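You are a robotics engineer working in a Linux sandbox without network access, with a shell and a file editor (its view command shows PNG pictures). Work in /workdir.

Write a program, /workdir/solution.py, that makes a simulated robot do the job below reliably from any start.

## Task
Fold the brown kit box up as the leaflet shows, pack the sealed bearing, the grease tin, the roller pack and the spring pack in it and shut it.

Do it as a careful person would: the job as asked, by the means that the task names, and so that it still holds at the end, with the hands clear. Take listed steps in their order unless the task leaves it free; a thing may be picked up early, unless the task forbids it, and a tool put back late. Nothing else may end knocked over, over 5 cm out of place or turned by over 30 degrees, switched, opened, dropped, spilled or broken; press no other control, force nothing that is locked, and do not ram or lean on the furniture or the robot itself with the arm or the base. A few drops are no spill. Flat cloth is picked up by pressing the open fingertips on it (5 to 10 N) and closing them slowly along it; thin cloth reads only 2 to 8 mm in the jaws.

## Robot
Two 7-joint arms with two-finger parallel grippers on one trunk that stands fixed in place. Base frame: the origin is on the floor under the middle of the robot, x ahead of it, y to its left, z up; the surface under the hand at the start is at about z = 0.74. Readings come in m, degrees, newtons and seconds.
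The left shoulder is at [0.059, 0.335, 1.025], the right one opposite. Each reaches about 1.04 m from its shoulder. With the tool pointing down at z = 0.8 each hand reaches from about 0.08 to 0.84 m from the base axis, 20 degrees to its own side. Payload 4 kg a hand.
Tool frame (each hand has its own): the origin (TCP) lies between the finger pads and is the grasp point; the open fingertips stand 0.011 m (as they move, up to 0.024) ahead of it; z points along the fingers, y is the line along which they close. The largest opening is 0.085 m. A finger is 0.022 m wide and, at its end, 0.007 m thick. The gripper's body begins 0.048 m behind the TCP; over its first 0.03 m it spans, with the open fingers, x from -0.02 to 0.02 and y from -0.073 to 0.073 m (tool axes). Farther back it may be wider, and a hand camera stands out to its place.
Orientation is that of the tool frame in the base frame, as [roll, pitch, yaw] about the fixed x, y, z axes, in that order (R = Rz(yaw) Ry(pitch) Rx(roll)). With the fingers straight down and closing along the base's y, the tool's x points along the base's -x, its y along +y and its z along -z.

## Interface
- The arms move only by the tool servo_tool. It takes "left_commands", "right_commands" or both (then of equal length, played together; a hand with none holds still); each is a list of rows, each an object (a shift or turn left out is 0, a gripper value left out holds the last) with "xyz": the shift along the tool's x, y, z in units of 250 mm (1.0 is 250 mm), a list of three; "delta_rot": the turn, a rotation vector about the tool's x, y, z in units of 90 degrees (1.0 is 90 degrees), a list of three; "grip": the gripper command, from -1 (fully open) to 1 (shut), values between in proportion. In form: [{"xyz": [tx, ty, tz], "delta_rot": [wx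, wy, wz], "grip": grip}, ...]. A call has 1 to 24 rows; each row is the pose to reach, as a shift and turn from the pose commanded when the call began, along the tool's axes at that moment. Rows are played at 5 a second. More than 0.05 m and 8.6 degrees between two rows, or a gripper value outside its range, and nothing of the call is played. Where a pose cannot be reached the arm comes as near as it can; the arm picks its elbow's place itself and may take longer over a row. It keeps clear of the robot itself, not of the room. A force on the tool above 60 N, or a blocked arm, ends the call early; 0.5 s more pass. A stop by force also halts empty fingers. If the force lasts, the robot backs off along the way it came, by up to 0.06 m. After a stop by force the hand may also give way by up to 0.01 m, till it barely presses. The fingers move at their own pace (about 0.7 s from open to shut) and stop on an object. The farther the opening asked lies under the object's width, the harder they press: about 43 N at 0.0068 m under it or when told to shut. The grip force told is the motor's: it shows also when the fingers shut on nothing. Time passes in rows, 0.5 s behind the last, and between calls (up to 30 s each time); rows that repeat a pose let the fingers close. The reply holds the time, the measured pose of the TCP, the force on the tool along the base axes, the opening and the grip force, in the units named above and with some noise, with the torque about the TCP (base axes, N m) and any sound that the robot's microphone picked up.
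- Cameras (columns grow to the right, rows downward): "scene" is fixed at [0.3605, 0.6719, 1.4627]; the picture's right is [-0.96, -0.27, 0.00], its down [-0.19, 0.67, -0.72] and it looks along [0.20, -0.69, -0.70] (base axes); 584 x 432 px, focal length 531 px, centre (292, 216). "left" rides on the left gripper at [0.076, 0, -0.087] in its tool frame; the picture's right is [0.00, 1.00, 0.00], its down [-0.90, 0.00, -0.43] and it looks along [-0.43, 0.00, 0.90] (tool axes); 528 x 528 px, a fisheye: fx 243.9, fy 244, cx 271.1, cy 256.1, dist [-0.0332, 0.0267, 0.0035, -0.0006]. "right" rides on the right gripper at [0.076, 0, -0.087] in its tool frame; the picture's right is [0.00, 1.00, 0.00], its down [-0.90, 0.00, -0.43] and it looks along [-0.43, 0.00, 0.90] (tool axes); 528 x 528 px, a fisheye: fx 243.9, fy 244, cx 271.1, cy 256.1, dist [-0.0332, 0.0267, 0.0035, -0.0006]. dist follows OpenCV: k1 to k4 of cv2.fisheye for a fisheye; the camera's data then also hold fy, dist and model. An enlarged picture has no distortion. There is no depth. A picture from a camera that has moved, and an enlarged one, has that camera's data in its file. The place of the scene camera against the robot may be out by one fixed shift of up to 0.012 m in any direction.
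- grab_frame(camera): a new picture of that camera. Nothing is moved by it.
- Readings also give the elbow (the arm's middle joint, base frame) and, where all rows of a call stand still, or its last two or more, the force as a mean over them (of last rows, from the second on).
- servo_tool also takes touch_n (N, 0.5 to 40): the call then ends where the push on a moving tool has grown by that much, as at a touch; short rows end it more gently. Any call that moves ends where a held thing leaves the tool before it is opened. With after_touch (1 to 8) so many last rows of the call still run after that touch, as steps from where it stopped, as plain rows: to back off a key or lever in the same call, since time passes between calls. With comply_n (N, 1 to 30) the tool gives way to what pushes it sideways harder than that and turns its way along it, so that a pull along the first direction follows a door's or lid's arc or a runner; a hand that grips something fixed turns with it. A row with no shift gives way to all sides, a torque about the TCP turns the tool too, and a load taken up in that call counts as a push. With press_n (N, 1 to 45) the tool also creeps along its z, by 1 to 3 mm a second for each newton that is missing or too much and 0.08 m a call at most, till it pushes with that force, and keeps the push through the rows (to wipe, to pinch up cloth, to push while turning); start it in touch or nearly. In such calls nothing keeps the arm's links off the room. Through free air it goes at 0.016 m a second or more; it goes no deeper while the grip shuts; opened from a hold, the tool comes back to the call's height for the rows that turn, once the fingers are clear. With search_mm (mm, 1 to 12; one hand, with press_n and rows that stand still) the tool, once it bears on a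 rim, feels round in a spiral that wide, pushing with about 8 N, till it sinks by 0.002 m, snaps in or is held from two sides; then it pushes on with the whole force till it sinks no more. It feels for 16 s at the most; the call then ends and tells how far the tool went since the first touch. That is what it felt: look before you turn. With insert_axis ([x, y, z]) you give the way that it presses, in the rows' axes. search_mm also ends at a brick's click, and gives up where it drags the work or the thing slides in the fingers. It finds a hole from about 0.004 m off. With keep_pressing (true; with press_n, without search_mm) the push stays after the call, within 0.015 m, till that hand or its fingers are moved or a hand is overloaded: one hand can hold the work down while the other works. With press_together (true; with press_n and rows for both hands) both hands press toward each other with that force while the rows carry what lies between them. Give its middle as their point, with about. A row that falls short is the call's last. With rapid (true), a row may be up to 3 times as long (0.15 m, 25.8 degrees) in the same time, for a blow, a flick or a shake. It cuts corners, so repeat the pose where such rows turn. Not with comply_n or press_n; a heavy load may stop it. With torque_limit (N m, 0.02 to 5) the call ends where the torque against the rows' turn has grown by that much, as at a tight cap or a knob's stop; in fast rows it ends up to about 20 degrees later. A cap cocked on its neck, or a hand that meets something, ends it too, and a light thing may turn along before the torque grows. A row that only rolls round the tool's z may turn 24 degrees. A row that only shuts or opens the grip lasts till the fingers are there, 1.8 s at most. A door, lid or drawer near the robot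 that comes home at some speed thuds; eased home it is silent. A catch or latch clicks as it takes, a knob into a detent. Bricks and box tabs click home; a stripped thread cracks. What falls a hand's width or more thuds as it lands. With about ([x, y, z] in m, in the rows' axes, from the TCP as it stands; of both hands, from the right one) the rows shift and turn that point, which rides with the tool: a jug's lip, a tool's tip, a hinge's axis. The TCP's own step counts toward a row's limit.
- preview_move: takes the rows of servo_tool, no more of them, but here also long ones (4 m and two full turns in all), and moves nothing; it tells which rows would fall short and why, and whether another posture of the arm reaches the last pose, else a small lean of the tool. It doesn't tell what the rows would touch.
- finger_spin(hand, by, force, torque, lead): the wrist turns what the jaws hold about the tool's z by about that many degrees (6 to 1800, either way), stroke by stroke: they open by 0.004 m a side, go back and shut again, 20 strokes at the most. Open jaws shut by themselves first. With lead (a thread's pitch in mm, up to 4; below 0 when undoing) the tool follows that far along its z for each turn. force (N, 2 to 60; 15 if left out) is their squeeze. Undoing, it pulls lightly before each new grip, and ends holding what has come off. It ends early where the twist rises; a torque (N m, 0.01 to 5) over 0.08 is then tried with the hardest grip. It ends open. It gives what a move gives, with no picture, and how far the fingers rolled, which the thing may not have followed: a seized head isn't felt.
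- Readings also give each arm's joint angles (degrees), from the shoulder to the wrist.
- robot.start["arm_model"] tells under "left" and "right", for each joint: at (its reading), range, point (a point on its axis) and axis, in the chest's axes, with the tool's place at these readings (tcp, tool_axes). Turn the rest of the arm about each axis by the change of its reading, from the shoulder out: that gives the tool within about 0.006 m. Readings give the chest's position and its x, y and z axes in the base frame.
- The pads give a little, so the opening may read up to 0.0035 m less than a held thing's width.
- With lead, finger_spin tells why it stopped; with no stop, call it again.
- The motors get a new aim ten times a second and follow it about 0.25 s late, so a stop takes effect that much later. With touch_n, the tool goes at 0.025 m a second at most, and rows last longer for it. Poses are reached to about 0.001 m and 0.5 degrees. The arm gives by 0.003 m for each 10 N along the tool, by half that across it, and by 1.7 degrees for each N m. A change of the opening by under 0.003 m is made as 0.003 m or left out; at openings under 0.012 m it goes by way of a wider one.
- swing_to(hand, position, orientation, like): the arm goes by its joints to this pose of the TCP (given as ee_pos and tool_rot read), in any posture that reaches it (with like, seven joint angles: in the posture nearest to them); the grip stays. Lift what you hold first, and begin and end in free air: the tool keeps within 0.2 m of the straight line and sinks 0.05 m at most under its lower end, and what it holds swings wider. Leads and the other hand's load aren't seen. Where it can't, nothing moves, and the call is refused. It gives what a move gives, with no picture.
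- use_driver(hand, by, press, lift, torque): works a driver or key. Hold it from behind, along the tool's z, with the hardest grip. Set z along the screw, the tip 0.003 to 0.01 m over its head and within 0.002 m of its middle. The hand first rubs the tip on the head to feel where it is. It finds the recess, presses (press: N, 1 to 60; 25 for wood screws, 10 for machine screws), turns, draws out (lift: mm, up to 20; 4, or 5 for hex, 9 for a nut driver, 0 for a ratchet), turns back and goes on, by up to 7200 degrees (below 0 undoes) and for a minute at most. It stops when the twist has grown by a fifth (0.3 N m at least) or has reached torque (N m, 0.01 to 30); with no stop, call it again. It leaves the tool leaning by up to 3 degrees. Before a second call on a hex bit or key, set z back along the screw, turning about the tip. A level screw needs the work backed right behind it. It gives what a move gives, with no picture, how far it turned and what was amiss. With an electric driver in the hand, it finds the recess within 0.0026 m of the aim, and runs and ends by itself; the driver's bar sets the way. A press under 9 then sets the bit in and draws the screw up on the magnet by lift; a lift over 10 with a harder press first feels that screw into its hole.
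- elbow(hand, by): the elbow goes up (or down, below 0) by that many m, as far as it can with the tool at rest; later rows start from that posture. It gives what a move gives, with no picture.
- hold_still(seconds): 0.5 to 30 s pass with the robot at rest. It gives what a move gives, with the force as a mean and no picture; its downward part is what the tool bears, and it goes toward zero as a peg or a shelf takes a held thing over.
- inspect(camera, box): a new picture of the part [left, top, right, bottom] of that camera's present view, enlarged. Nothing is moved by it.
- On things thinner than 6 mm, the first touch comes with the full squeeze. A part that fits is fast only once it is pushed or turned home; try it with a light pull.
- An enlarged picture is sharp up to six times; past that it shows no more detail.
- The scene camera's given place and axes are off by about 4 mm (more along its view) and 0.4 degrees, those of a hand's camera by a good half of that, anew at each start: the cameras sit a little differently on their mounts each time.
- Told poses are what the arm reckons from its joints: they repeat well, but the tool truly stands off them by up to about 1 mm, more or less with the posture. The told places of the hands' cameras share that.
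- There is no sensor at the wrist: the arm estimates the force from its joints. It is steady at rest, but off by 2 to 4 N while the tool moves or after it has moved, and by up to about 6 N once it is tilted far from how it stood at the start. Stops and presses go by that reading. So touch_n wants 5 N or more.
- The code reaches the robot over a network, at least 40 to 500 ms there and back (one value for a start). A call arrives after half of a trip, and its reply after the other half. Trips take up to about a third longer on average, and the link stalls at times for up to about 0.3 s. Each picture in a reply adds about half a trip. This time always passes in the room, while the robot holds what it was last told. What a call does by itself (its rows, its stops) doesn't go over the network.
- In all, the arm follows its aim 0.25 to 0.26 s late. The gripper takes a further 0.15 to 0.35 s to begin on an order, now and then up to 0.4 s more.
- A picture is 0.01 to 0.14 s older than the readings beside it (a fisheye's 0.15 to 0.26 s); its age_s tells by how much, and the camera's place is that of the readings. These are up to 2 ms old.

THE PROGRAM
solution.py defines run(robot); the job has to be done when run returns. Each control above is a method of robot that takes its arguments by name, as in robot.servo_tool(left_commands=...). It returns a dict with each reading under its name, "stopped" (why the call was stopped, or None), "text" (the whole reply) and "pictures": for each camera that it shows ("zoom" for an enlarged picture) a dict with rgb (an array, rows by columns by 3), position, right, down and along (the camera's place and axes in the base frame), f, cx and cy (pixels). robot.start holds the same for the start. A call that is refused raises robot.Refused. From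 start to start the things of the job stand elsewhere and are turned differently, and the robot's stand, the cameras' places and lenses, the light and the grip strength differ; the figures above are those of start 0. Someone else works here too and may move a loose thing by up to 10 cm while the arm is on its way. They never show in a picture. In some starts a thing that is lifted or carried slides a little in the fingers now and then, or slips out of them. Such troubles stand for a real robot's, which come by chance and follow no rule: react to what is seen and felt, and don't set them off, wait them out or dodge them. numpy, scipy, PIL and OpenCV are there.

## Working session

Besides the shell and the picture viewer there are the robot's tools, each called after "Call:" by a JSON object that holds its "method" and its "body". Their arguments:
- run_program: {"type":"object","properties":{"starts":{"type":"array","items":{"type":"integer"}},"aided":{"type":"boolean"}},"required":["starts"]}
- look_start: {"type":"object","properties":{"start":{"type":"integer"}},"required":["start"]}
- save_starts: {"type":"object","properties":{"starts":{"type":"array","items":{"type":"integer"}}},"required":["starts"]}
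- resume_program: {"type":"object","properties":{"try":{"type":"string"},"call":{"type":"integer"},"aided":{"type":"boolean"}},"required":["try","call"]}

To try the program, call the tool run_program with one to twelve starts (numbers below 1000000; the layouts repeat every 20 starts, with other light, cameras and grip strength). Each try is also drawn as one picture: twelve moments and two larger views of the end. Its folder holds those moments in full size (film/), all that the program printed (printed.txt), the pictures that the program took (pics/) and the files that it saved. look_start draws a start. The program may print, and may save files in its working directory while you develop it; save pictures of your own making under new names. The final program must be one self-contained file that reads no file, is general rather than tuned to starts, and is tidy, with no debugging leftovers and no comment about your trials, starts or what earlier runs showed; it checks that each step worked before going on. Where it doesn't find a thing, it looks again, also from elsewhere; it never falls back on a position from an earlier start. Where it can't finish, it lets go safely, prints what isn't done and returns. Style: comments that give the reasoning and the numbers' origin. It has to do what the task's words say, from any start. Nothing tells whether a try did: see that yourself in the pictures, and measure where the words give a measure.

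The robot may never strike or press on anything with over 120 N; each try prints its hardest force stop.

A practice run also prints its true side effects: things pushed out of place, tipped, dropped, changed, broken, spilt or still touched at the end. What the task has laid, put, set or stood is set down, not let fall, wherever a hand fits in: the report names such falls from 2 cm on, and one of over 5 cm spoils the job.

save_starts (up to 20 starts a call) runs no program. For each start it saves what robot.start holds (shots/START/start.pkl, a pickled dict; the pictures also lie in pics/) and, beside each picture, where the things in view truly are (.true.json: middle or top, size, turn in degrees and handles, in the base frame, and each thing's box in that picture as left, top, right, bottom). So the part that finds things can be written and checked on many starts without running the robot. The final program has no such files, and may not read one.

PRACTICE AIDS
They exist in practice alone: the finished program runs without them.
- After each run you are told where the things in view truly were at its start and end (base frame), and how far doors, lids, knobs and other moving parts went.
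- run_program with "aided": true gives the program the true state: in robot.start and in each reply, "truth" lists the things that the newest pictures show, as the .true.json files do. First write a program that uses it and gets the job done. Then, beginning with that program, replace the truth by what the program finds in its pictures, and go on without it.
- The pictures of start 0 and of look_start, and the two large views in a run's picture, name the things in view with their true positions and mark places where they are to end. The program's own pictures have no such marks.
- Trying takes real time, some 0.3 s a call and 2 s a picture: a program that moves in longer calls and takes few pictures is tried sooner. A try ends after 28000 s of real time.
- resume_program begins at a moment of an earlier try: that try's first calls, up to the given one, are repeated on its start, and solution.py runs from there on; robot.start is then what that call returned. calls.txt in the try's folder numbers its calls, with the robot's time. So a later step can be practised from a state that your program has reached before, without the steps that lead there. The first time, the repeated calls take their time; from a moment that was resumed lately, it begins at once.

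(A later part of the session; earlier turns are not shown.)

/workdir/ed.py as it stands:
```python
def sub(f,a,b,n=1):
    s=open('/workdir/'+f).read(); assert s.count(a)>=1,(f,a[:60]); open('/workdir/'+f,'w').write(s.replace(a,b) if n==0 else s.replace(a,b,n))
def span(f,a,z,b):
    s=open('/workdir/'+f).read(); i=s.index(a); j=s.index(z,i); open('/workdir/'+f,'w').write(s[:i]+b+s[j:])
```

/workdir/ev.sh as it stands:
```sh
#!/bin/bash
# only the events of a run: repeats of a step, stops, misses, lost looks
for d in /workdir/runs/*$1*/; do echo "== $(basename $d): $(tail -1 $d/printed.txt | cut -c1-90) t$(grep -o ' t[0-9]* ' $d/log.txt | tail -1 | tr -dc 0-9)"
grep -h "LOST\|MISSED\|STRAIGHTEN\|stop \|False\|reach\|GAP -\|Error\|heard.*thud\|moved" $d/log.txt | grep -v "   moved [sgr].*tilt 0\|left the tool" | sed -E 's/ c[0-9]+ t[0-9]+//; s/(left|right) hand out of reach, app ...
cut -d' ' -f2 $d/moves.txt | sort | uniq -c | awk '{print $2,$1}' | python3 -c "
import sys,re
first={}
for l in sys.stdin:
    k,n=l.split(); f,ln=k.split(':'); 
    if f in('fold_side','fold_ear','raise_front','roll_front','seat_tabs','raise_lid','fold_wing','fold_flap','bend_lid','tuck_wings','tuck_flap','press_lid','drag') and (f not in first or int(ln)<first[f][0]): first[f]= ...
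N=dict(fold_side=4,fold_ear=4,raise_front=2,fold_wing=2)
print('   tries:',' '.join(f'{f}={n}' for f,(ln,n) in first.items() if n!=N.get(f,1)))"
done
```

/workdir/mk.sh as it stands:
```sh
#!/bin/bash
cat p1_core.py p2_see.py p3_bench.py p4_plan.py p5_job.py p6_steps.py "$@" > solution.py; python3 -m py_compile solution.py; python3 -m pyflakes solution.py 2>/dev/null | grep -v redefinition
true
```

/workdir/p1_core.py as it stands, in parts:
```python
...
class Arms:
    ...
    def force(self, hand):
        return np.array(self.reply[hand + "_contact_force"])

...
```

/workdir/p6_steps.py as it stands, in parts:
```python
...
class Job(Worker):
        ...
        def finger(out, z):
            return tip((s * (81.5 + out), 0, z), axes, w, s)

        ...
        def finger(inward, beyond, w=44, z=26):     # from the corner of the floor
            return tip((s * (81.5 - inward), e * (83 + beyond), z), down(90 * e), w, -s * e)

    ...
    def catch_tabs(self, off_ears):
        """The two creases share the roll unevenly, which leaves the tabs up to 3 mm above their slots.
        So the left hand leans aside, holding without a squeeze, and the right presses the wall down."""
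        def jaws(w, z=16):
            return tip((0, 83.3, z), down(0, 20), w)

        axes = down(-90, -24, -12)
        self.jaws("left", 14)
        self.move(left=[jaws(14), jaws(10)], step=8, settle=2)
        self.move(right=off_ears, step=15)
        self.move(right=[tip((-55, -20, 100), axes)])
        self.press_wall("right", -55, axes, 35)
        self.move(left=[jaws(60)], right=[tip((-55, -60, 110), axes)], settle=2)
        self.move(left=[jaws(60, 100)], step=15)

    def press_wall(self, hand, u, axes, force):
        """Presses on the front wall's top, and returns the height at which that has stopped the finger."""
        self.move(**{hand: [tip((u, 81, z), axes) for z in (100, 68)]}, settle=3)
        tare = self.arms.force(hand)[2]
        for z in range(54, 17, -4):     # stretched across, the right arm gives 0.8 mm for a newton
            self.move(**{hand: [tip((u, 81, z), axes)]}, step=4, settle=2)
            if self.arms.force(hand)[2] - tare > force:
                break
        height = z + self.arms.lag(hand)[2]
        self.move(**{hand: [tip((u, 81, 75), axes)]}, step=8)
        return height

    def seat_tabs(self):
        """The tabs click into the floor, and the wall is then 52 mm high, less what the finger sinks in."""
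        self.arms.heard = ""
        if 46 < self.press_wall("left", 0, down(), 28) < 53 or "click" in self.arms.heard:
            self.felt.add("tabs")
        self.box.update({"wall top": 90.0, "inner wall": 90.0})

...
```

```bash
cd /workdir && python3 - <<'E'
from ed import *
sub('p6_steps.py','''        """Presses on the front wall's top, and returns the height at which that has stopped the finger."""
''','''        """Presses on the front wall's top until the tabs click, or with that force; returns the finger's height."""
        self.arms.heard = ""
''')
sub('p6_steps.py','''            if self.arms.force(hand)[2] - tare > force:''','''            if "click" in self.arms.heard or self.arms.force(hand)[2] - tare > force:''')
sub('p6_steps.py','''        self.arms.heard = ""
        if 46 <''','''        if 46 <''')
sub('p6_steps.py','self.press_wall("right", -55, axes, 35)','self.press_wall("right", -55, axes, 33)')
E
sed -i "s/'roll_front','seat_tabs'/'roll','pinch','catch_tabs','press_wall'/; s/fold_wing=2)/fold_wing=2,press_wall=3,pinch=6)/" ev.sh; ./mk.sh dev.py
```

```text
(no output)
```

Call:
{"method": "run_program", "body": {"starts": [105,200,201,202,203,204,206,207,208,209,210,211], "aided": true}}

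```text
start 105: the program ran to its end; ended at 1066 s after 561 calls; force stops 0; side effects: none; picture: runs/086_start105/film.png
truly, at the start (base frame, m): brown kit box middle [0.583, 0.026, 0.741], turned -158.0 degrees; sealed bearing middle [0.504, 0.393, 0.749], turned 113.0 degrees; brown kit box inside top [0.584, 0.025, 0.743], turned -158.0 degrees; grease tin middle [0.6, 0.381, 0.75], turned 48.0 degrees; roller pack middle [0.469, -0.178, 0.751], turned 18.0 degrees; spring pack middle [0.465, -0.28, 0.751], turned 31.0 degrees; brown kit box right back ear middle [0.527, -0.116, 0.741], turned to 0.0 degrees (shut 90.0, open 0.0); brown kit box right side middle [0.485, -0.014, 0.741], turned to 0.0 degrees (shut 90.0, open 0.0); brown kit box right lid wing middle [0.578, -0.214, 0.741], turned to 0.0 degrees (shut 90.0, open 0.0); brown kit box inner wall middle [0.52, 0.181, 0.741], turned to 0.0 degrees (shut 90.0, open 0.0); brown kit box wall top middle [0.53, 0.155, 0.741], turned to -0.0 degrees (shut 90.0, open 0.0); brown kit box back wall middle [0.625, -0.077, 0.741], turned to -0.0 degrees (shut 90.0, open 0.0); yellow plug middle [0.469, -0.352, 0.747], turned -90.0 degrees; brown kit box front wall middle [0.541, 0.129, 0.741], turned to -0.0 degrees (shut 90.0, open 0.0); brown kit box right front ear middle [0.442, 0.09, 0.741], turned to -0.0 degrees (shut 90.0, open 0.0); brown kit box lid middle [0.665, -0.175, 0.741], turned to 0.0 degrees (shut 90.0, open 0.0)
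truly, at the end (base frame, m): brown kit box middle [0.551, 0.046, 0.741], turned -180.0 degrees; brown kit box inside top [0.551, 0.045, 0.743], turned -180.0 degrees; brown kit box wall top middle [0.551, 0.13, 0.79], turned to 90.9 degrees (shut 90.0, open 0.0); brown kit box right front ear middle [0.499, 0.13, 0.766], turned to 89.6 degrees (shut 90.0, open 0.0); brown kit box front wall middle [0.551, 0.133, 0.766], turned to 89.4 degrees (shut 90.0, open 0.0); brown kit box lid flap middle [0.551, 0.122, 0.768], turned to 88.4 degrees (shut 90.0, open 0.0); brown kit box inner wall middle [0.551, 0.126, 0.766], turned to 88.3 degrees (shut 90.0, open 0.0); brown kit box lid middle [0.551, 0.041, 0.789], turned to 91.6 degrees (shut 90.0, open 0.0); brown kit box right lid wing middle [0.474, 0.044, 0.77], turned to 87.7 degrees (shut 90.0, open 0.0); brown kit box right side middle [0.469, 0.046, 0.766], turned to 89.3 degrees (shut 90.0, open 0.0); brown kit box back wall middle [0.551, -0.041, 0.766], turned to 89.2 degrees (shut 90.0, open 0.0); brown kit box left lid wing middle [0.629, 0.044, 0.77], turned to 87.7 degrees (shut 90.0, open 0.0); brown kit box left side middle [0.633, 0.047, 0.766], turned to 89.3 degrees (shut 90.0, open 0.0); yellow plug middle [0.469, -0.352, 0.747], turned -90.0 degrees; yellow plug middle [0.472, -0.402, 0.747], turned -86.0 degrees; yellow lead middle [0.622, -0.352, 0.743]
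truly, parts that move: brown kit box right back ear turns from 90 (shut) to 0 (open) degrees: 0 at the start, -0.1 to 172 on the way, 95 at the end; brown kit box right side turns from 90 (shut) to 0 (open) degrees: 0 at the start, 0 to 133.5 on the way, 89.3 at the end; brown kit box right lid wing turns from 90 (shut) to 0 (open) degrees: 0 at the start, 0 to 100.1 on the way, 87.7 at the end; brown kit box inner wall turns from 90 (shut) to 0 (open) degrees: 0 at the start, 0 to 109.9 on the way, 88.3 at the end; brown kit box wall top turns from 90 (shut) to 0 (open) degrees: -0 at the start, -0 to 98.5 on the way, 90.9 at the end; brown kit box back wall turns from 90 (shut) to 0 (open) degrees: -0 at the start, -0.7 to 90.7 on the way, 89.2 at the end; brown kit box front wall turns from 90 (shut) to 0 (open) degrees: -0 at the start, -0 to 98.3 on the way, 89.4 at the end; brown kit box right front ear turns from 90 (shut) to 0 (open) degrees: -0 at the start, -0 to 172 on the way, 89.6 at the end
The box is folded, packed and shut.

start 200: the program ran to its end; ended at 1290 s after 582 calls; force stops 0; side effects: none; picture: runs/086_start200/film.png
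truly, at the start (base frame, m): brown kit box middle [0.552, 0.05, 0.741], turned -169.0 degrees; sealed bearing middle [0.453, 0.289, 0.749], turned -17.0 degrees; brown kit box inside top [0.553, 0.048, 0.743], turned -169.0 degrees; grease tin middle [0.546, 0.297, 0.75], turned 57.0 degrees; roller pack middle [0.511, -0.364, 0.751], turned 86.0 degrees; spring pack middle [0.629, -0.353, 0.751], turned -95.0 degrees; brown kit box inner wall middle [0.52, 0.213, 0.741], turned to 0.0 degrees (shut 90.0, open 0.0); brown kit box wall top middle [0.525, 0.186, 0.741], turned to -0.0 degrees (shut 90.0, open 0.0); brown kit box front wall middle [0.531, 0.159, 0.741], turned to -0.0 degrees (shut 90.0, open 0.0); brown kit box right front ear middle [0.426, 0.139, 0.741], turned to -0.0 degrees (shut 90.0, open 0.0); brown kit box right lid wing middle [0.502, -0.185, 0.741], turned to 0.0 degrees (shut 90.0, open 0.0); brown kit box left front ear middle [0.634, 0.181, 0.741], turned to -0.0 degrees (shut 90.0, open 0.0); brown kit box lid middle [0.595, -0.163, 0.741], turned to 0.0 degrees (shut 90.0, open 0.0); brown kit box lid flap middle [0.615, -0.263, 0.741], turned to 0.0 degrees (shut 90.0, open 0.0); brown kit box right back ear middle [0.47, -0.08, 0.741], turned to 0.0 degrees (shut 90.0, open 0.0); brown kit box right side middle [0.448, 0.029, 0.741], turned to 0.0 degrees (shut 90.0, open 0.0)
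truly, at the end (base frame, m): brown kit box inside top [0.532, 0.057, 0.743], turned -180.0 degrees; brown kit box wall top middle [0.532, 0.142, 0.791], turned to 90.1 degrees (shut 90.0, open 0.0); brown kit box front wall middle [0.532, 0.146, 0.766], turned to 89.4 degrees (shut 90.0, open 0.0); brown kit box lid flap middle [0.532, 0.135, 0.768], turned to 87.6 degrees (shut 90.0, open 0.0); brown kit box inner wall middle [0.532, 0.139, 0.766], turned to 89.1 degrees (shut 90.0, open 0.0); brown kit box lid middle [0.532, 0.053, 0.789], turned to 92.3 degrees (shut 90.0, open 0.0); brown kit box right lid wing middle [0.455, 0.055, 0.77], turned to 87.7 degrees (shut 90.0, open 0.0); brown kit box right side middle [0.45, 0.058, 0.766], turned to 89.3 degrees (shut 90.0, open 0.0); brown kit box back wall middle [0.533, -0.028, 0.766], turned to 88.7 degrees (shut 90.0, open 0.0); brown kit box left lid wing middle [0.61, 0.056, 0.77], turned to 87.7 degrees (shut 90.0, open 0.0); brown kit box left side middle [0.614, 0.06, 0.766], turned to 89.3 degrees (shut 90.0, open 0.0); yellow plug middle [0.469, -0.452, 0.747], turned -90.0 degrees
truly, parts that move: brown kit box inner wall turns from 90 (shut) to 0 (open) degrees: 0 at the start, 0 to 107.5 on the way, 89.1 at the end; brown kit box wall top turns from 90 (shut) to 0 (open) degrees: -0 at the start, -0 to 98.7 on the way, 90.1 at the end; brown kit box front wall turns from 90 (shut) to 0 (open) degrees: -0 at the start, -0 to 97.5 on the way, 89.4 at the end; brown kit box right front ear turns from 90 (shut) to 0 (open) degrees: -0 at the start, -0 to 169.7 on the way, 89.6 at the end; brown kit box right lid wing turns from 90 (shut) to 0 (open) degrees: 0 at the start, 0 to 100.7 on the way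, 87.7 at the end; brown kit box left front ear turns from 90 (shut) to 0 (open) degrees: -0 at the start, -0.6 to 168.7 on the way, 89.6 at the end; brown kit box lid turns from 90 (shut) to 0 (open) degrees: 0 at the start, -1.3 to 92.3 on the way, 92.3 at the end; brown kit box lid flap turns from 90 (shut) to 0 (open) degrees: 0 at the start, -0.4 to 104.3 on the way, 87.6 at the end
The box is folded, packed and shut.

start 201: the program ran to its end; ended at 1233 s after 589 calls; force stops 0; side effects: none; picture: runs/086_start201/film.png
truly, at the start (base frame, m): brown kit box middle [0.585, -0.049, 0.741], turned 168.0 degrees; sealed bearing middle [0.492, 0.238, 0.749], turned 2.0 degrees; brown kit box inside top [0.585, -0.05, 0.743], turned 168.0 degrees; grease tin middle [0.656, 0.216, 0.75], turned 49.0 degrees; roller pack middle [0.62, -0.423, 0.751], turned -109.0 degrees; spring pack middle [0.711, -0.353, 0.751], turned 76.0 degrees; brown kit box right lid wing middle [0.444, -0.243, 0.741], turned to 0.0 degrees (shut 90.0, open 0.0); brown kit box lid middle [0.538, -0.261, 0.741], turned to 0.0 degrees (shut 90.0, open 0.0); brown kit box back wall middle [0.561, -0.157, 0.741], turned to -0.0 degrees (shut 90.0, open 0.0); brown kit box right back ear middle [0.458, -0.134, 0.741], turned to 0.0 degrees (shut 90.0, open 0.0); brown kit box right front ear middle [0.506, 0.084, 0.741], turned to -0.0 degrees (shut 90.0, open 0.0); brown kit box lid flap middle [0.516, -0.36, 0.741], turned to 0.0 degrees (shut 90.0, open 0.0); brown kit box left lid wing middle [0.631, -0.285, 0.741], turned to 0.0 degrees (shut 90.0, open 0.0); brown kit box left back ear middle [0.665, -0.18, 0.741], turned to 0.0 degrees (shut 90.0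, open 0.0); brown kit box right side middle [0.482, -0.026, 0.741], turned to 0.0 degrees (shut 90.0, open 0.0); brown kit box wall top middle [0.615, 0.087, 0.741], turned to -0.0 degrees (shut 90.0, open 0.0)
truly, at the end (base frame, m): brown kit box inside top [0.526, -0.01, 0.743], turned 177.0 degrees; brown kit box wall top middle [0.53, 0.075, 0.79], turned to 91.7 degrees (shut 90.0, open 0.0); brown kit box lid flap middle [0.53, 0.067, 0.77], turned to 88.6 degrees (shut 90.0, open 0.0); brown kit box right front ear middle [0.478, 0.078, 0.766], turned to 89.6 degrees (shut 90.0, open 0.0); brown kit box front wall middle [0.531, 0.078, 0.766], turned to 89.4 degrees (shut 90.0, open 0.0); brown kit box inner wall middle [0.53, 0.071, 0.766], turned to 87.4 degrees (shut 90.0, open 0.0); brown kit box lid middle [0.526, -0.014, 0.79], turned to 91.2 degrees (shut 90.0, open 0.0); brown kit box right lid wing middle [0.448, -0.007, 0.771], turned to 87.7 degrees (shut 90.0, open 0.0); brown kit box right side middle [0.444, -0.004, 0.766], turned to 89.3 degrees (shut 90.0, open 0.0); brown kit box back wall middle [0.521, -0.095, 0.766], turned to 88.8 degrees (shut 90.0, open 0.0); brown kit box left lid wing middle [0.603, -0.015, 0.771], turned to 87.7 degrees (shut 90.0, open 0.0); brown kit box left side middle [0.608, -0.013, 0.766], turned to 89.3 degrees (shut 90.0, open 0.0); yellow plug middle [0.469, -0.502, 0.747], turned -90.0 degrees; box leaflet middle [0.88, -0.047, 0.873], turned -91.0 degrees
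truly, parts that move: brown kit box right lid wing turns from 90 (shut) to 0 (open) degrees: 0 at the start, 0 to 103.1 on the way, 87.7 at the end; brown kit box lid turns from 90 (shut) to 0 (open) degrees: 0 at the start, -0.1 to 91.2 on the way, 91.2 at the end; brown kit box back wall turns from 90 (shut) to 0 (open) degrees: -0 at the start, -1.5 to 90.6 on the way, 88.8 at the end; brown kit box right back ear turns from 90 (shut) to 0 (open) degrees: 0 at the start, 0 to 172 on the way, 89.7 at the end; brown kit box right front ear turns from 90 (shut) to 0 (open) degrees: -0 at the start, -0 to 170.5 on the way, 89.6 at the end; brown kit box lid flap turns from 90 (shut) to 0 (open) degrees: 0 at the start, -1 to 105.4 on the way, 88.6 at the end; brown kit box left lid wing turns from 90 (shut) to 0 (open) degrees: 0 at the start, -0.2 to 98.8 on the way, 87.7 at the end; brown kit box left back ear turns from 90 (shut) to 0 (open) degrees: 0 at the start, 0 to 172 on the way, 89.8 at the end
The box is folded, packed and shut.

start 202: the program ran to its end; ended at 1321 s after 594 calls; force stops 0; side effects: none; picture: runs/086_start202/film.png
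truly, at the start (base frame, m): brown kit box middle [0.442, 0.012, 0.741], turned -171.0 degrees; sealed bearing middle [0.335, 0.273, 0.749], turned 129.0 degrees; brown kit box inside top [0.443, 0.011, 0.743], turned -171.0 degrees; grease tin middle [0.564, 0.254, 0.75], turned -94.0 degrees; roller pack middle [0.705, -0.345, 0.751], turned 140.0 degrees; spring pack middle [0.317, -0.372, 0.751], turned -89.0 degrees; brown kit box left front ear middle [0.529, 0.14, 0.741], turned to -0.0 degrees (shut 90.0, open 0.0); brown kit box front wall middle [0.425, 0.122, 0.741], turned to -0.0 degrees (shut 90.0, open 0.0); brown kit box left side middle [0.547, 0.029, 0.741], turned to 0.0 degrees (shut 90.0, open 0.0); brown kit box wall top middle [0.421, 0.15, 0.741], turned to -0.0 degrees (shut 90.0, open 0.0); brown kit box inner wall middle [0.416, 0.177, 0.741], turned to 0.0 degrees (shut 90.0, open 0.0); brown kit box lid middle [0.476, -0.202, 0.741], turned to 0.0 degrees (shut 90.0, open 0.0); brown kit box lid flap middle [0.492, -0.302, 0.741], turned to 0.0 degrees (shut 90.0, open 0.0); brown kit box left lid wing middle [0.572, -0.19, 0.741], turned to 0.0 degrees (shut 90.0, open 0.0); brown kit box right front ear middle [0.32, 0.107, 0.741], turned to -0.0 degrees (shut 90.0, open 0.0); box leaflet middle [0.782, 0.012, 0.873], turned -82.0 degrees
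truly, at the end (base frame, m): brown kit box inside top [0.453, 0.018, 0.743], turned -174.0 degrees; brown kit box wall top middle [0.443, 0.102, 0.791], turned to 90.3 degrees (shut 90.0, open 0.0); brown kit box front wall middle [0.443, 0.106, 0.766], turned to 89.4 degrees (shut 90.0, open 0.0); brown kit box lid flap middle [0.444, 0.095, 0.769], turned to 87.7 degrees (shut 90.0, open 0.0); brown kit box inner wall middle [0.444, 0.099, 0.766], turned to 88.8 degrees (shut 90.0, open 0.0); brown kit box lid middle [0.454, 0.013, 0.79], turned to 92.2 degrees (shut 90.0, open 0.0); brown kit box right lid wing middle [0.376, 0.007, 0.771], turned to 87.7 degrees (shut 90.0, open 0.0); brown kit box right side middle [0.372, 0.01, 0.766], turned to 89.3 degrees (shut 90.0, open 0.0); brown kit box back wall middle [0.463, -0.067, 0.766], turned to 88.5 degrees (shut 90.0, open 0.0); brown kit box left lid wing middle [0.53, 0.025, 0.771], turned to 87.7 degrees (shut 90.0, open 0.0); brown kit box left side middle [0.534, 0.029, 0.766], turned to 89.3 degrees (shut 90.0, open 0.0); yellow plug middle [0.319, -0.452, 0.747], turned -90.0 degrees; yellow lead middle [0.472, -0.452, 0.743]; box leaflet middle [0.782, 0.012, 0.873], turned -82.0 degrees; yellow plug middle [0.319, -0.498, 0.747], turned -90.0 degrees; yellow lead middle [0.472, -0.498, 0.743]
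truly, parts that move: brown kit box left front ear turns from 90 (shut) to 0 (open) degrees: -0 at the start, -0 to 172 on the way, 89.6 at the end; brown kit box front wall turns from 90 (shut) to 0 (open) degrees: -0 at the start, -0 to 97.6 on the way, 89.4 at the end; brown kit box left side turns from 90 (shut) to 0 (open) degrees: 0 at the start, 0 to 132.2 on the way, 89.3 at the end; brown kit box wall top turns from 90 (shut) to 0 (open) degrees: -0 at the start, -0 to 97.9 on the way, 90.3 at the end; brown kit box inner wall turns from 90 (shut) to 0 (open) degrees: 0 at the start, 0 to 110.8 on the way, 88.8 at the end; brown kit box lid turns from 90 (shut) to 0 (open) degrees: 0 at the start, -1.3 to 92.2 on the way, 92.2 at the end; brown kit box lid flap turns from 90 (shut) to 0 (open) degrees: 0 at the start, -0.4 to 104.3 on the way, 87.7 at the end; brown kit box left lid wing turns from 90 (shut) to 0 (open) degrees: 0 at the start, -0.3 to 96.7 on the way, 87.7 at the end
The box is folded, packed and shut.

start 203: the program ran to its end; ended at 772 s after 418 calls; force stops 0; side effects: none; picture: runs/086_start203/film.png
truly, at the start (base frame, m): brown kit box middle [0.568, 0.016, 0.741], turned 152.0 degrees; sealed bearing middle [0.702, 0.244, 0.749], turned 133.0 degrees; brown kit box inside top [0.567, 0.014, 0.743], turned 152.0 degrees; grease tin middle [0.433, 0.254, 0.75], turned -131.0 degrees; roller pack middle [0.466, -0.343, 0.751], turned -97.0 degrees; spring pack middle [0.612, -0.391, 0.751], turned 43.0 degrees; brown kit box right front ear middle [0.527, 0.165, 0.741], turned to -0.0 degrees (shut 90.0, open 0.0); brown kit box right side middle [0.474, 0.066, 0.741], turned to 0.0 degrees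 (shut 90.0, open 0.0); brown kit box front wall middle [0.62, 0.114, 0.741], turned to -0.0 degrees (shut 90.0, open 0.0); brown kit box wall top middle [0.633, 0.139, 0.741], turned to -0.0 degrees (shut 90.0, open 0.0); brown kit box inner wall middle [0.646, 0.163, 0.741], turned to 0.0 degrees (shut 90.0, open 0.0); brown kit box left lid wing middle [0.549, -0.224, 0.741], turned to 0.0 degrees (shut 90.0, open 0.0); brown kit box lid middle [0.466, -0.176, 0.741], turned to 0.0 degrees (shut 90.0, open 0.0); brown kit box lid flap middle [0.418, -0.266, 0.741], turned to 0.0 degrees (shut 90.0, open 0.0); brown kit box right lid wing middle [0.38, -0.134, 0.741], turned to 0.0 degrees (shut 90.0, open 0.0); brown kit box back wall middle [0.516, -0.082, 0.741], turned to -0.0 degrees (shut 90.0, open 0.0)
truly, at the end (base frame, m): brown kit box middle [0.555, 0.053, 0.741], turned 179.0 degrees; sealed bearing middle [0.702, 0.244, 0.749], turned 133.0 degrees; brown kit box inside top [0.555, 0.051, 0.743], turned 179.0 degrees; grease tin middle [0.433, 0.254, 0.75], turned -131.0 degrees; roller pack middle [0.464, -0.396, 0.751], turned -97.0 degrees; spring pack middle [0.612, -0.391, 0.751], turned 43.0 degrees; brown kit box inner wall middle [0.557, 0.15, 0.798], turned to 57.6 degrees (shut 90.0, open 0.0); brown kit box wall top middle [0.557, 0.171, 0.782], turned to 42.5 degrees (shut 90.0, open 0.0); brown kit box right front ear middle [0.493, 0.139, 0.775], turned to 86.2 degrees (shut 90.0, open 0.0); brown kit box front wall middle [0.557, 0.155, 0.76], turned to 49.4 degrees (shut 90.0, open 0.0); brown kit box right back ear middle [0.488, -0.034, 0.774], turned to 79.8 degrees (shut 90.0, open 0.0); brown kit box left front ear middle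 [0.62, 0.137, 0.775], turned to 85.7 degrees (shut 90.0, open 0.0); brown kit box right lid wing middle [0.455, -0.166, 0.742], turned to 0.2 degrees (shut 90.0, open 0.0); brown kit box right side middle [0.464, 0.054, 0.764], turned to 68.2 degrees (shut 90.0, open 0.0); brown kit box left side middle [0.646, 0.051, 0.764], turned to 67.8 degrees (shut 90.0, open 0.0); brown kit box back wall middle [0.553, -0.059, 0.742], turned to 0.0 degrees (shut 90.0, open 0.0)
truly, parts that move: brown kit box right front ear turns from 90 (shut) to 0 (open) degrees: -0 at the start, -0 to 172 on the way, 86.2 at the end; brown kit box right side turns from 90 (shut) to 0 (open) degrees: 0 at the start, 0 to 134 on the way, 68.2 at the end; brown kit box front wall turns from 90 (shut) to 0 (open) degrees: -0 at the start, -0 to 98.3 on the way, 49.4 at the end; brown kit box wall top turns from 90 (shut) to 0 (open) degrees: -0 at the start, -0 to 98.5 on the way, 42.5 at the end; brown kit box inner wall turns from 90 (shut) to 0 (open) degrees: 0 at the start, 0 to 110.4 on the way, 57.6 at the end; brown kit box left lid wing turns from 90 (shut) to 0 (open) degrees: 0 at the start, 0 to 0 on the way, 0 at the end; brown kit box lid turns from 90 (shut) to 0 (open) degrees: 0 at the start, -0.1 to 0 on the way, -0 at the end; brown kit box lid flap turns from 90 (shut) to 0 (open) degrees: 0 at the start, 0 to 0 on the way, 0 at the end
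Not done: the inner wall is not rolled in

start 204: the program ran to its end; ended at 1197 s after 519 calls; force stops 0; side effects: none; picture: runs/086_start204/film.png
truly, at the start (base frame, m): brown kit box middle [0.534, 0.189, 0.741], turned 180.0 degrees; sealed bearing middle [0.307, 0.395, 0.749], turned 117.0 degrees; brown kit box inside top [0.534, 0.188, 0.743], turned 180.0 degrees; grease tin middle [0.489, 0.473, 0.75], turned 3.0 degrees; roller pack middle [0.32, -0.149, 0.751], turned -150.0 degrees; spring pack middle [0.554, -0.24, 0.751], turned -163.0 degrees; brown kit box inner wall middle [0.535, 0.356, 0.741], turned to 0.0 degrees (shut 90.0, open 0.0); brown kit box wall top middle [0.535, 0.329, 0.741], turned to -0.0 degrees (shut 90.0, open 0.0); brown kit box front wall middle [0.535, 0.301, 0.741], turned to -0.0 degrees (shut 90.0, open 0.0); brown kit box right front ear middle [0.429, 0.302, 0.741], turned to -0.0 degrees (shut 90.0, open 0.0); brown kit box right lid wing middle [0.437, -0.031, 0.741], turned to 0.0 degrees (shut 90.0, open 0.0); brown kit box left front ear middle [0.641, 0.301, 0.741], turned to -0.0 degrees (shut 90.0, open 0.0); brown kit box right back ear middle [0.428, 0.079, 0.741], turned to 0.0 degrees (shut 90.0, open 0.0); brown kit box right side middle [0.428, 0.19, 0.741], turned to 0.0 degrees (shut 90.0, open 0.0); brown kit box lid middle [0.533, -0.028, 0.741], turned to 0.0 degrees (shut 90.0, open 0.0); brown kit box lid flap middle [0.533, -0.129, 0.741], turned to 0.0 degrees (shut 90.0, open 0.0)
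truly, at the end (base frame, m): brown kit box inside top [0.51, 0.126, 0.743], turned 178.0 degrees; brown kit box wall top middle [0.512, 0.211, 0.791], turned to 90.2 degrees (shut 90.0, open 0.0); brown kit box lid flap middle [0.512, 0.204, 0.769], turned to 89.6 degrees (shut 90.0, open 0.0); brown kit box front wall middle [0.512, 0.214, 0.766], turned to 89.4 degrees (shut 90.0, open 0.0); brown kit box inner wall middle [0.512, 0.207, 0.766], turned to 89.0 degrees (shut 90.0, open 0.0); brown kit box lid middle [0.509, 0.123, 0.79], turned to 90.6 degrees (shut 90.0, open 0.0); brown kit box right lid wing middle [0.432, 0.128, 0.771], turned to 87.7 degrees (shut 90.0, open 0.0); brown kit box right side middle [0.428, 0.13, 0.766], turned to 89.2 degrees (shut 90.0, open 0.0); brown kit box back wall middle [0.507, 0.041, 0.766], turned to 89.9 degrees (shut 90.0, open 0.0); brown kit box left lid wing middle [0.587, 0.123, 0.771], turned to 87.7 degrees (shut 90.0, open 0.0); brown kit box left side middle [0.591, 0.125, 0.766], turned to 89.2 degrees (shut 90.0, open 0.0); brown kit box left back ear middle [0.562, 0.046, 0.766], turned to 97.3 degrees (shut 90.0, open 0.0); yellow plug middle [0.319, -0.302, 0.747], turned -90.0 degrees; yellow lead middle [0.472, -0.302, 0.743]; yellow plug middle [0.319, -0.348, 0.747], turned -90.0 degrees; yellow lead middle [0.472, -0.348, 0.743]
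truly, parts that move: brown kit box inner wall turns from 90 (shut) to 0 (open) degrees: 0 at the start, 0 to 105.4 on the way, 89 at the end; brown kit box wall top turns from 90 (shut) to 0 (open) degrees: -0 at the start, -0 to 98.6 on the way, 90.2 at the end; brown kit box front wall turns from 90 (shut) to 0 (open) degrees: -0 at the start, -0 to 97.1 on the way, 89.4 at the end; brown kit box right front ear turns from 90 (shut) to 0 (open) degrees: -0 at the start, -0 to 169.8 on the way, 89.6 at the end; brown kit box right lid wing turns from 90 (shut) to 0 (open) degrees: 0 at the start, 0 to 100.3 on the way, 87.7 at the end; brown kit box left front ear turns from 90 (shut) to 0 (open) degrees: -0 at the start, -0.3 to 172 on the way, 89.6 at the end; brown kit box right back ear turns from 90 (shut) to 0 (open) degrees: 0 at the start, -0.1 to 170.2 on the way, 96.6 at the end; brown kit box right side turns from 90 (shut) to 0 (open) degrees: 0 at the start, 0 to 133.5 on the way, 89.2 at the end
The box is folded, packed and shut.

start 206: the program ran to its end; ended at 1090 s after 527 calls; force stops 0; side effects: none; picture: runs/086_start206/film.png
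truly, at the start (base frame, m): brown kit box middle [0.527, 0.156, 0.741], turned 164.0 degrees; sealed bearing middle [0.448, 0.379, 0.749], turned 118.0 degrees; brown kit box inside top [0.526, 0.154, 0.743], turned 164.0 degrees; grease tin middle [0.733, 0.276, 0.75], turned -156.0 degrees; roller pack middle [0.476, -0.294, 0.751], turned 5.0 degrees; spring pack middle [0.422, -0.21, 0.751], turned -53.0 degrees; brown kit box wall top middle [0.565, 0.289, 0.741], turned to -0.0 degrees (shut 90.0, open 0.0); brown kit box front wall middle [0.557, 0.263, 0.741], turned to -0.0 degrees (shut 90.0, open 0.0); brown kit box inner wall middle [0.573, 0.316, 0.741], turned to 0.0 degrees (shut 90.0, open 0.0); brown kit box right front ear middle [0.456, 0.293, 0.741], turned to -0.0 degrees (shut 90.0, open 0.0); brown kit box left lid wing middle [0.558, -0.083, 0.741], turned to 0.0 degrees (shut 90.0, open 0.0); brown kit box lid middle [0.467, -0.053, 0.741], turned to 0.0 degrees (shut 90.0, open 0.0); brown kit box left front ear middle [0.66, 0.235, 0.741], turned to -0.0 degrees (shut 90.0, open 0.0); brown kit box lid flap middle [0.439, -0.151, 0.741], turned to 0.0 degrees (shut 90.0, open 0.0); brown kit box right side middle [0.425, 0.185, 0.741], turned to 0.0 degrees (shut 90.0, open 0.0); brown kit box left back ear middle [0.598, 0.02, 0.741], turned to 0.0 degrees (shut 90.0, open 0.0)
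truly, at the end (base frame, m): brown kit box middle [0.506, 0.134, 0.741], turned 179.0 degrees; brown kit box inside top [0.506, 0.132, 0.743], turned 179.0 degrees; brown kit box wall top middle [0.507, 0.217, 0.79], turned to 91.3 degrees (shut 90.0, open 0.0); brown kit box right front ear middle [0.454, 0.218, 0.766], turned to 89.6 degrees (shut 90.0, open 0.0); brown kit box front wall middle [0.507, 0.221, 0.766], turned to 89.4 degrees (shut 90.0, open 0.0); brown kit box lid flap middle [0.507, 0.209, 0.769], turned to 87.8 degrees (shut 90.0, open 0.0); brown kit box inner wall middle [0.507, 0.213, 0.766], turned to 87.9 degrees (shut 90.0, open 0.0); brown kit box lid middle [0.506, 0.128, 0.79], turned to 92.1 degrees (shut 90.0, open 0.0); brown kit box right lid wing middle [0.428, 0.131, 0.77], turned to 87.7 degrees (shut 90.0, open 0.0); brown kit box right side middle [0.424, 0.135, 0.766], turned to 89.3 degrees (shut 90.0, open 0.0); brown kit box back wall middle [0.505, 0.047, 0.766], turned to 88.6 degrees (shut 90.0, open 0.0); brown kit box left lid wing middle [0.584, 0.13, 0.77], turned to 87.7 degrees (shut 90.0, open 0.0); brown kit box left side middle [0.588, 0.133, 0.766], turned to 89.3 degrees (shut 90.0, open 0.0); brown kit box left back ear middle [0.56, 0.051, 0.766], turned to 92.6 degrees (shut 90.0, open 0.0); yellow plug middle [0.419, -0.352, 0.747], turned -90.0 degrees; yellow plug middle [0.419, -0.398, 0.747], turned -90.0 degrees
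truly, parts that move: brown kit box wall top turns from 90 (shut) to 0 (open) degrees: -0 at the start, -0 to 98.3 on the way, 91.3 at the end; brown kit box front wall turns from 90 (shut) to 0 (open) degrees: -0 at the start, -0 to 97.9 on the way, 89.4 at the end; brown kit box inner wall turns from 90 (shut) to 0 (open) degrees: 0 at the start, 0 to 103.1 on the way, 87.9 at the end; brown kit box right front ear turns from 90 (shut) to 0 (open) degrees: -0 at the start, -0 to 172 on the way, 89.6 at the end; brown kit box left lid wing turns from 90 (shut) to 0 (open) degrees: 0 at the start, 0 to 100.4 on the way, 87.7 at the end; brown kit box lid turns from 90 (shut) to 0 (open) degrees: 0 at the start, -1.3 to 92.1 on the way, 92.1 at the end; brown kit box left front ear turns from 90 (shut) to 0 (open) degrees: -0 at the start, -0.1 to 172 on the way, 89.6 at the end; brown kit box lid flap turns from 90 (shut) to 0 (open) degrees: 0 at the start, -0.7 to 103.9 on the way, 87.8 at the end
The box is folded, packed and shut.

start 207: the program ran to its end; ended at 1023 s after 543 calls; force stops 0; side effects: none; picture: runs/086_start207/film.png
truly, at the start (base frame, m): brown kit box middle [0.458, 0.094, 0.741], turned 153.0 degrees; sealed bearing middle [0.368, 0.309, 0.749], turned 176.0 degrees; brown kit box inside top [0.458, 0.092, 0.743], turned 153.0 degrees; grease tin middle [0.668, 0.3, 0.75], turned 169.0 degrees; roller pack middle [0.361, -0.284, 0.751], turned 72.0 degrees; spring pack middle [0.516, -0.277, 0.751], turned -130.0 degrees; brown kit box left lid wing middle [0.445, -0.146, 0.741], turned to 0.0 degrees (shut 90.0, open 0.0); brown kit box left back ear middle [0.503, -0.053, 0.741], turned to 0.0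 degrees (shut 90.0, open 0.0); brown kit box lid middle [0.361, -0.1, 0.741], turned to -0.0 degrees (shut 90.0, open 0.0); brown kit box back wall middle [0.408, -0.005, 0.741], turned to -0.0 degrees (shut 90.0, open 0.0); brown kit box left side middle [0.553, 0.046, 0.741], turned to -0.0 degrees (shut 90.0, open 0.0); brown kit box lid flap middle [0.315, -0.191, 0.741], turned to 0.0 degrees (shut 90.0, open 0.0); brown kit box right front ear middle [0.414, 0.242, 0.741], turned to -0.0 degrees (shut 90.0, open 0.0); brown kit box inner wall middle [0.533, 0.243, 0.741], turned to 0.0 degrees (shut 90.0, open 0.0); brown kit box wall top middle [0.521, 0.218, 0.741], turned to -0.0 degrees (shut 90.0, open 0.0); brown kit box front wall middle [0.508, 0.193, 0.741], turned to -0.0 degrees (shut 90.0, open 0.0)
truly, at the end (base frame, m): brown kit box inside top [0.47, 0.172, 0.743], turned -177.0 degrees; brown kit box wall top middle [0.465, 0.257, 0.791], turned to 89.6 degrees (shut 90.0, open 0.0); brown kit box right front ear middle [0.413, 0.254, 0.766], turned to 89.6 degrees (shut 90.0, open 0.0); brown kit box lid flap middle [0.466, 0.25, 0.769], turned to 88.7 degrees (shut 90.0, open 0.0); brown kit box front wall middle [0.465, 0.261, 0.766], turned to 89.4 degrees (shut 90.0, open 0.0); brown kit box inner wall middle [0.466, 0.254, 0.766], turned to 89.6 degrees (shut 90.0, open 0.0); brown kit box lid middle [0.47, 0.168, 0.79], turned to 91.3 degrees (shut 90.0, open 0.0); brown kit box right lid wing middle [0.392, 0.167, 0.771], turned to 87.7 degrees (shut 90.0, open 0.0); brown kit box right side middle [0.388, 0.169, 0.766], turned to 89.2 degrees (shut 90.0, open 0.0); brown kit box left lid wing middle [0.548, 0.176, 0.771], turned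 to 87.7 degrees (shut 90.0, open 0.0); brown kit box left side middle [0.552, 0.178, 0.766], turned to 89.2 degrees (shut 90.0, open 0.0); yellow plug middle [0.369, -0.402, 0.747], turned -90.0 degrees; yellow lead middle [0.522, -0.402, 0.743]; brown kit box back wall middle [0.475, 0.087, 0.766], turned to 89.2 degrees (shut 90.0, open 0.0); yellow plug middle [0.369, -0.448, 0.747], turned -90.0 degrees; yellow lead middle [0.522, -0.448, 0.743]
truly, parts that move: brown kit box left lid wing turns from 90 (shut) to 0 (open) degrees: 0 at the start, 0 to 99.1 on the way, 87.7 at the end; brown kit box left back ear turns from 90 (shut) to 0 (open) degrees: 0 at the start, 0 to 172 on the way, 95.6 at the end; brown kit box lid turns from 90 (shut) to 0 (open) degrees: -0 at the start, -0.4 to 91.3 on the way, 91.3 at the end; brown kit box back wall turns from 90 (shut) to 0 (open) degrees: -0 at the start, -0.3 to 90.7 on the way, 89.2 at the end; brown kit box left side turns from 90 (shut) to 0 (open) degrees: -0 at the start, -0 to 132 on the way, 89.2 at the end; brown kit box lid flap turns from 90 (shut) to 0 (open) degrees: 0 at the start, -0.6 to 104.2 on the way, 88.7 at the end; brown kit box right front ear turns from 90 (shut) to 0 (open) degrees: -0 at the start, -1.6 to 169.6 on the way, 89.6 at the end; brown kit box inner wall turns from 90 (shut) to 0 (open) degrees: 0 at the start, 0 to 102.4 on the way, 89.6 at the end
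The box is folded, packed and shut.

start 208: the program ran to its end; ended at 1003 s after 527 calls; force stops 0; side effects: none; picture: runs/086_start208/film.png
truly, at the start (base frame, m): brown kit box middle [0.586, 0.17, 0.741], turned 168.0 degrees; sealed bearing middle [0.491, 0.392, 0.749], turned 53.0 degrees; brown kit box inside top [0.586, 0.168, 0.743], turned 168.0 degrees; grease tin middle [0.763, 0.349, 0.75], turned 43.0 degrees; roller pack middle [0.446, -0.204, 0.751], turned -106.0 degrees; spring pack middle [0.774, -0.242, 0.751], turned -151.0 degrees; brown kit box right front ear middle [0.507, 0.302, 0.741], turned to -0.0 degrees (shut 90.0, open 0.0); brown kit box wall top middle [0.616, 0.306, 0.741], turned to -0.0 degrees (shut 90.0, open 0.0); brown kit box front wall middle [0.61, 0.278, 0.741], turned to -0.0 degrees (shut 90.0, open 0.0); brown kit box inner wall middle [0.622, 0.333, 0.741], turned to 0.0 degrees (shut 90.0, open 0.0); brown kit box right side middle [0.483, 0.192, 0.741], turned to 0.0 degrees (shut 90.0, open 0.0); brown kit box left front ear middle [0.714, 0.257, 0.741], turned to -0.0 degrees (shut 90.0, open 0.0); brown kit box left side middle [0.69, 0.147, 0.741], turned to 0.0 degrees (shut 90.0, open 0.0); brown kit box right lid wing middle [0.446, -0.025, 0.741], turned to 0.0 degrees (shut 90.0, open 0.0); brown kit box right back ear middle [0.459, 0.084, 0.741], turned to 0.0 degrees (shut 90.0, open 0.0); brown kit box lid middle [0.54, -0.043, 0.741], turned to 0.0 degrees (shut 90.0, open 0.0)
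truly, at the end (base frame, m): brown kit box inside top [0.546, 0.095, 0.743], turned 174.0 degrees; brown kit box wall top middle [0.554, 0.18, 0.79], turned to 92.7 degrees (shut 90.0, open 0.0); brown kit box lid flap middle [0.553, 0.172, 0.769], turned to 86.5 degrees (shut 90.0, open 0.0); brown kit box front wall middle [0.554, 0.183, 0.766], turned to 89.4 degrees (shut 90.0, open 0.0); brown kit box inner wall middle [0.554, 0.176, 0.766], turned to 86.5 degrees (shut 90.0, open 0.0); brown kit box lid middle [0.545, 0.09, 0.79], turned to 93.2 degrees (shut 90.0, open 0.0); brown kit box right lid wing middle [0.468, 0.101, 0.771], turned to 87.8 degrees (shut 90.0, open 0.0); brown kit box right side middle [0.464, 0.105, 0.766], turned to 89.5 degrees (shut 90.0, open 0.0); brown kit box back wall middle [0.537, 0.01, 0.766], turned to 87.4 degrees (shut 90.0, open 0.0); brown kit box left lid wing middle [0.623, 0.085, 0.771], turned to 87.8 degrees (shut 90.0, open 0.0); brown kit box left side middle [0.627, 0.089, 0.766], turned to 89.5 degrees (shut 90.0, open 0.0); brown kit box left back ear middle [0.592, 0.009, 0.766], turned to 89.4 degrees (shut 90.0, open 0.0); yellow plug middle [0.469, -0.352, 0.747], turned -90.0 degrees; yellow plug middle [0.469, -0.398, 0.747], turned -90.0 degrees; yellow lead middle [0.622, -0.352, 0.743]; box leaflet middle [0.935, 0.082, 0.873], turned -96.0 degrees
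truly, parts that move: brown kit box right front ear turns from 90 (shut) to 0 (open) degrees: -0 at the start, -0 to 172 on the way, 89.6 at the end; brown kit box wall top turns from 90 (shut) to 0 (open) degrees: -0 at the start, -0 to 98.4 on the way, 92.7 at the end; brown kit box front wall turns from 90 (shut) to 0 (open) degrees: -0 at the start, -0 to 98.2 on the way, 89.4 at the end; brown kit box inner wall turns from 90 (shut) to 0 (open) degrees: 0 at the start, 0 to 100.8 on the way, 86.5 at the end; brown kit box right side turns from 90 (shut) to 0 (open) degrees: 0 at the start, 0 to 134 on the way, 89.5 at the end; brown kit box left front ear turns from 90 (shut) to 0 (open) degrees: -0 at the start, -0 to 168.7 on the way, 89.6 at the end; brown kit box left side turns from 90 (shut) to 0 (open) degrees: 0 at the start, 0 to 133 on the way, 89.5 at the end; brown kit box right lid wing turns from 90 (shut) to 0 (open) degrees: 0 at the start, 0 to 102.5 on the way, 87.8 at the end
The box is folded, packed and shut.

start 209: the program ran to its end; ended at 966 s after 508 calls; force stops 0; side effects: none; picture: runs/086_start209/film.png
truly, at the start (base frame, m): brown kit box middle [0.439, 0.063, 0.741], turned 149.0 degrees; sealed bearing middle [0.48, 0.36, 0.749], turned 136.0 degrees; brown kit box inside top [0.438, 0.062, 0.743], turned 149.0 degrees; grease tin middle [0.704, 0.237, 0.75], turned 138.0 degrees; roller pack middle [0.33, -0.337, 0.751], turned -32.0 degrees; spring pack middle [0.518, -0.227, 0.751], turned -83.0 degrees; brown kit box inner wall middle [0.526, 0.206, 0.741], turned to 0.0 degrees (shut 90.0, open 0.0); brown kit box wall top middle [0.511, 0.182, 0.741], turned to -0.0 degrees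 (shut 90.0, open 0.0); brown kit box front wall middle [0.497, 0.158, 0.741], turned to -0.0 degrees (shut 90.0, open 0.0); brown kit box right front ear middle [0.407, 0.215, 0.741], turned to -0.0 degrees (shut 90.0, open 0.0); brown kit box left front ear middle [0.588, 0.104, 0.741], turned to -0.0 degrees (shut 90.0, open 0.0); brown kit box left lid wing middle [0.405, -0.175, 0.741], turned to 0.0 degrees (shut 90.0, open 0.0); brown kit box left back ear middle [0.471, -0.086, 0.741], turned to 0.0 degrees (shut 90.0, open 0.0); brown kit box lid middle [0.325, -0.122, 0.741], turned to 0.0 degrees (shut 90.0, open 0.0); brown kit box back wall middle [0.381, -0.031, 0.741], turned to -0.0 degrees (shut 90.0, open 0.0); brown kit box right side middle [0.348, 0.119, 0.741], turned to 0.0 degrees (shut 90.0, open 0.0)
truly, at the end (base frame, m): brown kit box inside top [0.441, 0.089, 0.743], turned -174.0 degrees; brown kit box wall top middle [0.431, 0.173, 0.791], turned to 89.4 degrees (shut 90.0, open 0.0); brown kit box front wall middle [0.431, 0.177, 0.766], turned to 89.4 degrees (shut 90.0, open 0.0); brown kit box lid flap middle [0.432, 0.166, 0.768], turned to 88.8 degrees (shut 90.0, open 0.0); brown kit box inner wall middle [0.432, 0.17, 0.766], turned to 89.8 degrees (shut 90.0, open 0.0); brown kit box lid middle [0.441, 0.085, 0.789], turned to 91.3 degrees (shut 90.0, open 0.0); brown kit box right lid wing middle [0.363, 0.079, 0.77], turned to 87.7 degrees (shut 90.0, open 0.0); brown kit box right side middle [0.359, 0.081, 0.766], turned to 89.3 degrees (shut 90.0, open 0.0); brown kit box back wall middle [0.45, 0.004, 0.766], turned to 89.6 degrees (shut 90.0, open 0.0); brown kit box left lid wing middle [0.518, 0.097, 0.77], turned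 to 87.7 degrees (shut 90.0, open 0.0); brown kit box left side middle [0.522, 0.099, 0.766], turned to 89.2 degrees (shut 90.0, open 0.0); brown kit box left back ear middle [0.503, 0.014, 0.766], turned to 90.4 degrees (shut 90.0, open 0.0); yellow plug middle [0.319, -0.402, 0.747], turned -90.0 degrees; yellow lead middle [0.472, -0.402, 0.743]; box leaflet middle [0.731, -0.091, 0.873], turned -89.0 degrees; yellow plug middle [0.319, -0.448, 0.747], turned -90.0 degrees
truly, parts that move: brown kit box inner wall turns from 90 (shut) to 0 (open) degrees: 0 at the start, 0 to 110.8 on the way, 89.8 at the end; brown kit box wall top turns from 90 (shut) to 0 (open) degrees: -0 at the start, -0 to 98.6 on the way, 89.4 at the end; brown kit box front wall turns from 90 (shut) to 0 (open) degrees: -0 at the start, -0 to 97.7 on the way, 89.4 at the end; brown kit box right front ear turns from 90 (shut) to 0 (open) degrees: -0 at the start, -1 to 170.5 on the way, 89.6 at the end; brown kit box left front ear turns from 90 (shut) to 0 (open) degrees: -0 at the start, -0 to 169.9 on the way, 89.6 at the end; brown kit box left lid wing turns from 90 (shut) to 0 (open) degrees: 0 at the start, 0 to 99.6 on the way, 87.7 at the end; brown kit box left back ear turns from 90 (shut) to 0 (open) degrees: 0 at the start, -0.1 to 169.7 on the way, 90.4 at the end; brown kit box lid turns from 90 (shut) to 0 (open) degrees: 0 at the start, -1.3 to 91.3 on the way, 91.3 at the end
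The box is folded, packed and shut.

start 210: the program ran to its end; ended at 973 s after 503 calls; force stops 0; side effects: none; picture: runs/086_start210/film.png
truly, at the start (base frame, m): brown kit box middle [0.488, 0.03, 0.741], turned -170.0 degrees; sealed bearing middle [0.623, 0.344, 0.749], turned -6.0 degrees; brown kit box inside top [0.489, 0.029, 0.743], turned -170.0 degrees; grease tin middle [0.513, 0.323, 0.75], turned -162.0 degrees; roller pack middle [0.538, -0.351, 0.751], turned 155.0 degrees; spring pack middle [0.738, -0.27, 0.751], turned -7.0 degrees; brown kit box lid middle [0.527, -0.183, 0.741], turned to 0.0 degrees (shut 90.0, open 0.0); brown kit box right lid wing middle [0.433, -0.204, 0.741], turned to 0.0 degrees (shut 90.0, open 0.0); brown kit box lid flap middle [0.545, -0.283, 0.741], turned to 0.0 degrees (shut 90.0, open 0.0); brown kit box back wall middle [0.508, -0.079, 0.741], turned to -0.0 degrees (shut 90.0, open 0.0); brown kit box left lid wing middle [0.622, -0.17, 0.741], turned to 0.0 degrees (shut 90.0, open 0.0); brown kit box right back ear middle [0.404, -0.097, 0.741], turned to 0.0 degrees (shut 90.0, open 0.0); brown kit box inner wall middle [0.459, 0.194, 0.741], turned to 0.0 degrees (shut 90.0, open 0.0); brown kit box wall top middle [0.464, 0.167, 0.741], turned to -0.0 degrees (shut 90.0, open 0.0); brown kit box left back ear middle [0.612, -0.06, 0.741], turned to 0.0 degrees (shut 90.0, open 0.0); brown kit box front wall middle [0.469, 0.14, 0.741], turned to -0.0 degrees (shut 90.0, open 0.0)
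truly, at the end (base frame, m): brown kit box inside top [0.488, 0.024, 0.743], turned -172.0 degrees; brown kit box wall top middle [0.477, 0.109, 0.791], turned to 89.8 degrees (shut 90.0, open 0.0); brown kit box right front ear middle [0.425, 0.101, 0.766], turned to 89.6 degrees (shut 90.0, open 0.0); brown kit box lid flap middle [0.478, 0.101, 0.769], turned to 89.2 degrees (shut 90.0, open 0.0); brown kit box front wall middle [0.476, 0.112, 0.766], turned to 89.4 degrees (shut 90.0, open 0.0); brown kit box inner wall middle [0.477, 0.105, 0.766], turned to 89.4 degrees (shut 90.0, open 0.0); brown kit box lid middle [0.489, 0.021, 0.79], turned to 90.9 degrees (shut 90.0, open 0.0); brown kit box right lid wing middle [0.411, 0.013, 0.771], turned to 87.7 degrees (shut 90.0, open 0.0); brown kit box right side middle [0.407, 0.015, 0.766], turned to 89.2 degrees (shut 90.0, open 0.0); brown kit box back wall middle [0.5, -0.06, 0.766], turned to 89.6 degrees (shut 90.0, open 0.0); brown kit box left lid wing middle [0.565, 0.034, 0.771], turned to 87.7 degrees (shut 90.0, open 0.0); brown kit box left side middle [0.569, 0.037, 0.766], turned to 89.2 degrees (shut 90.0, open 0.0); yellow plug middle [0.419, -0.402, 0.747], turned -90.0 degrees; yellow plug middle [0.419, -0.448, 0.747], turned -90.0 degrees; yellow lead middle [0.572, -0.402, 0.743]; yellow plug middle [0.419, -0.494, 0.747], turned -90.0 degrees
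truly, parts that move: brown kit box lid turns from 90 (shut) to 0 (open) degrees: 0 at the start, -0.3 to 90.9 on the way, 90.9 at the end; brown kit box right lid wing turns from 90 (shut) to 0 (open) degrees: 0 at the start, 0 to 101.9 on the way, 87.7 at the end; brown kit box lid flap turns from 90 (shut) to 0 (open) degrees: 0 at the start, -0.9 to 108 on the way, 89.2 at the end; brown kit box back wall turns from 90 (shut) to 0 (open) degrees: -0 at the start, -0.3 to 90.7 on the way, 89.6 at the end; brown kit box left lid wing turns from 90 (shut) to 0 (open) degrees: 0 at the start, 0 to 99.2 on the way, 87.7 at the end; brown kit box right back ear turns from 90 (shut) to 0 (open) degrees: 0 at the start, 0 to 172 on the way, 95.4 at the end; brown kit box inner wall turns from 90 (shut) to 0 (open) degrees: 0 at the start, 0 to 110.3 on the way, 89.4 at the end; brown kit box wall top turns from 90 (shut) to 0 (open) degrees: -0 at the start, -0 to 98.6 on the way, 89.8 at the end
The box is folded, packed and shut.

start 211: the program ran to its end; ended at 1104 s after 532 calls; force stops 0; side effects: none; picture: runs/086_start211/film.png
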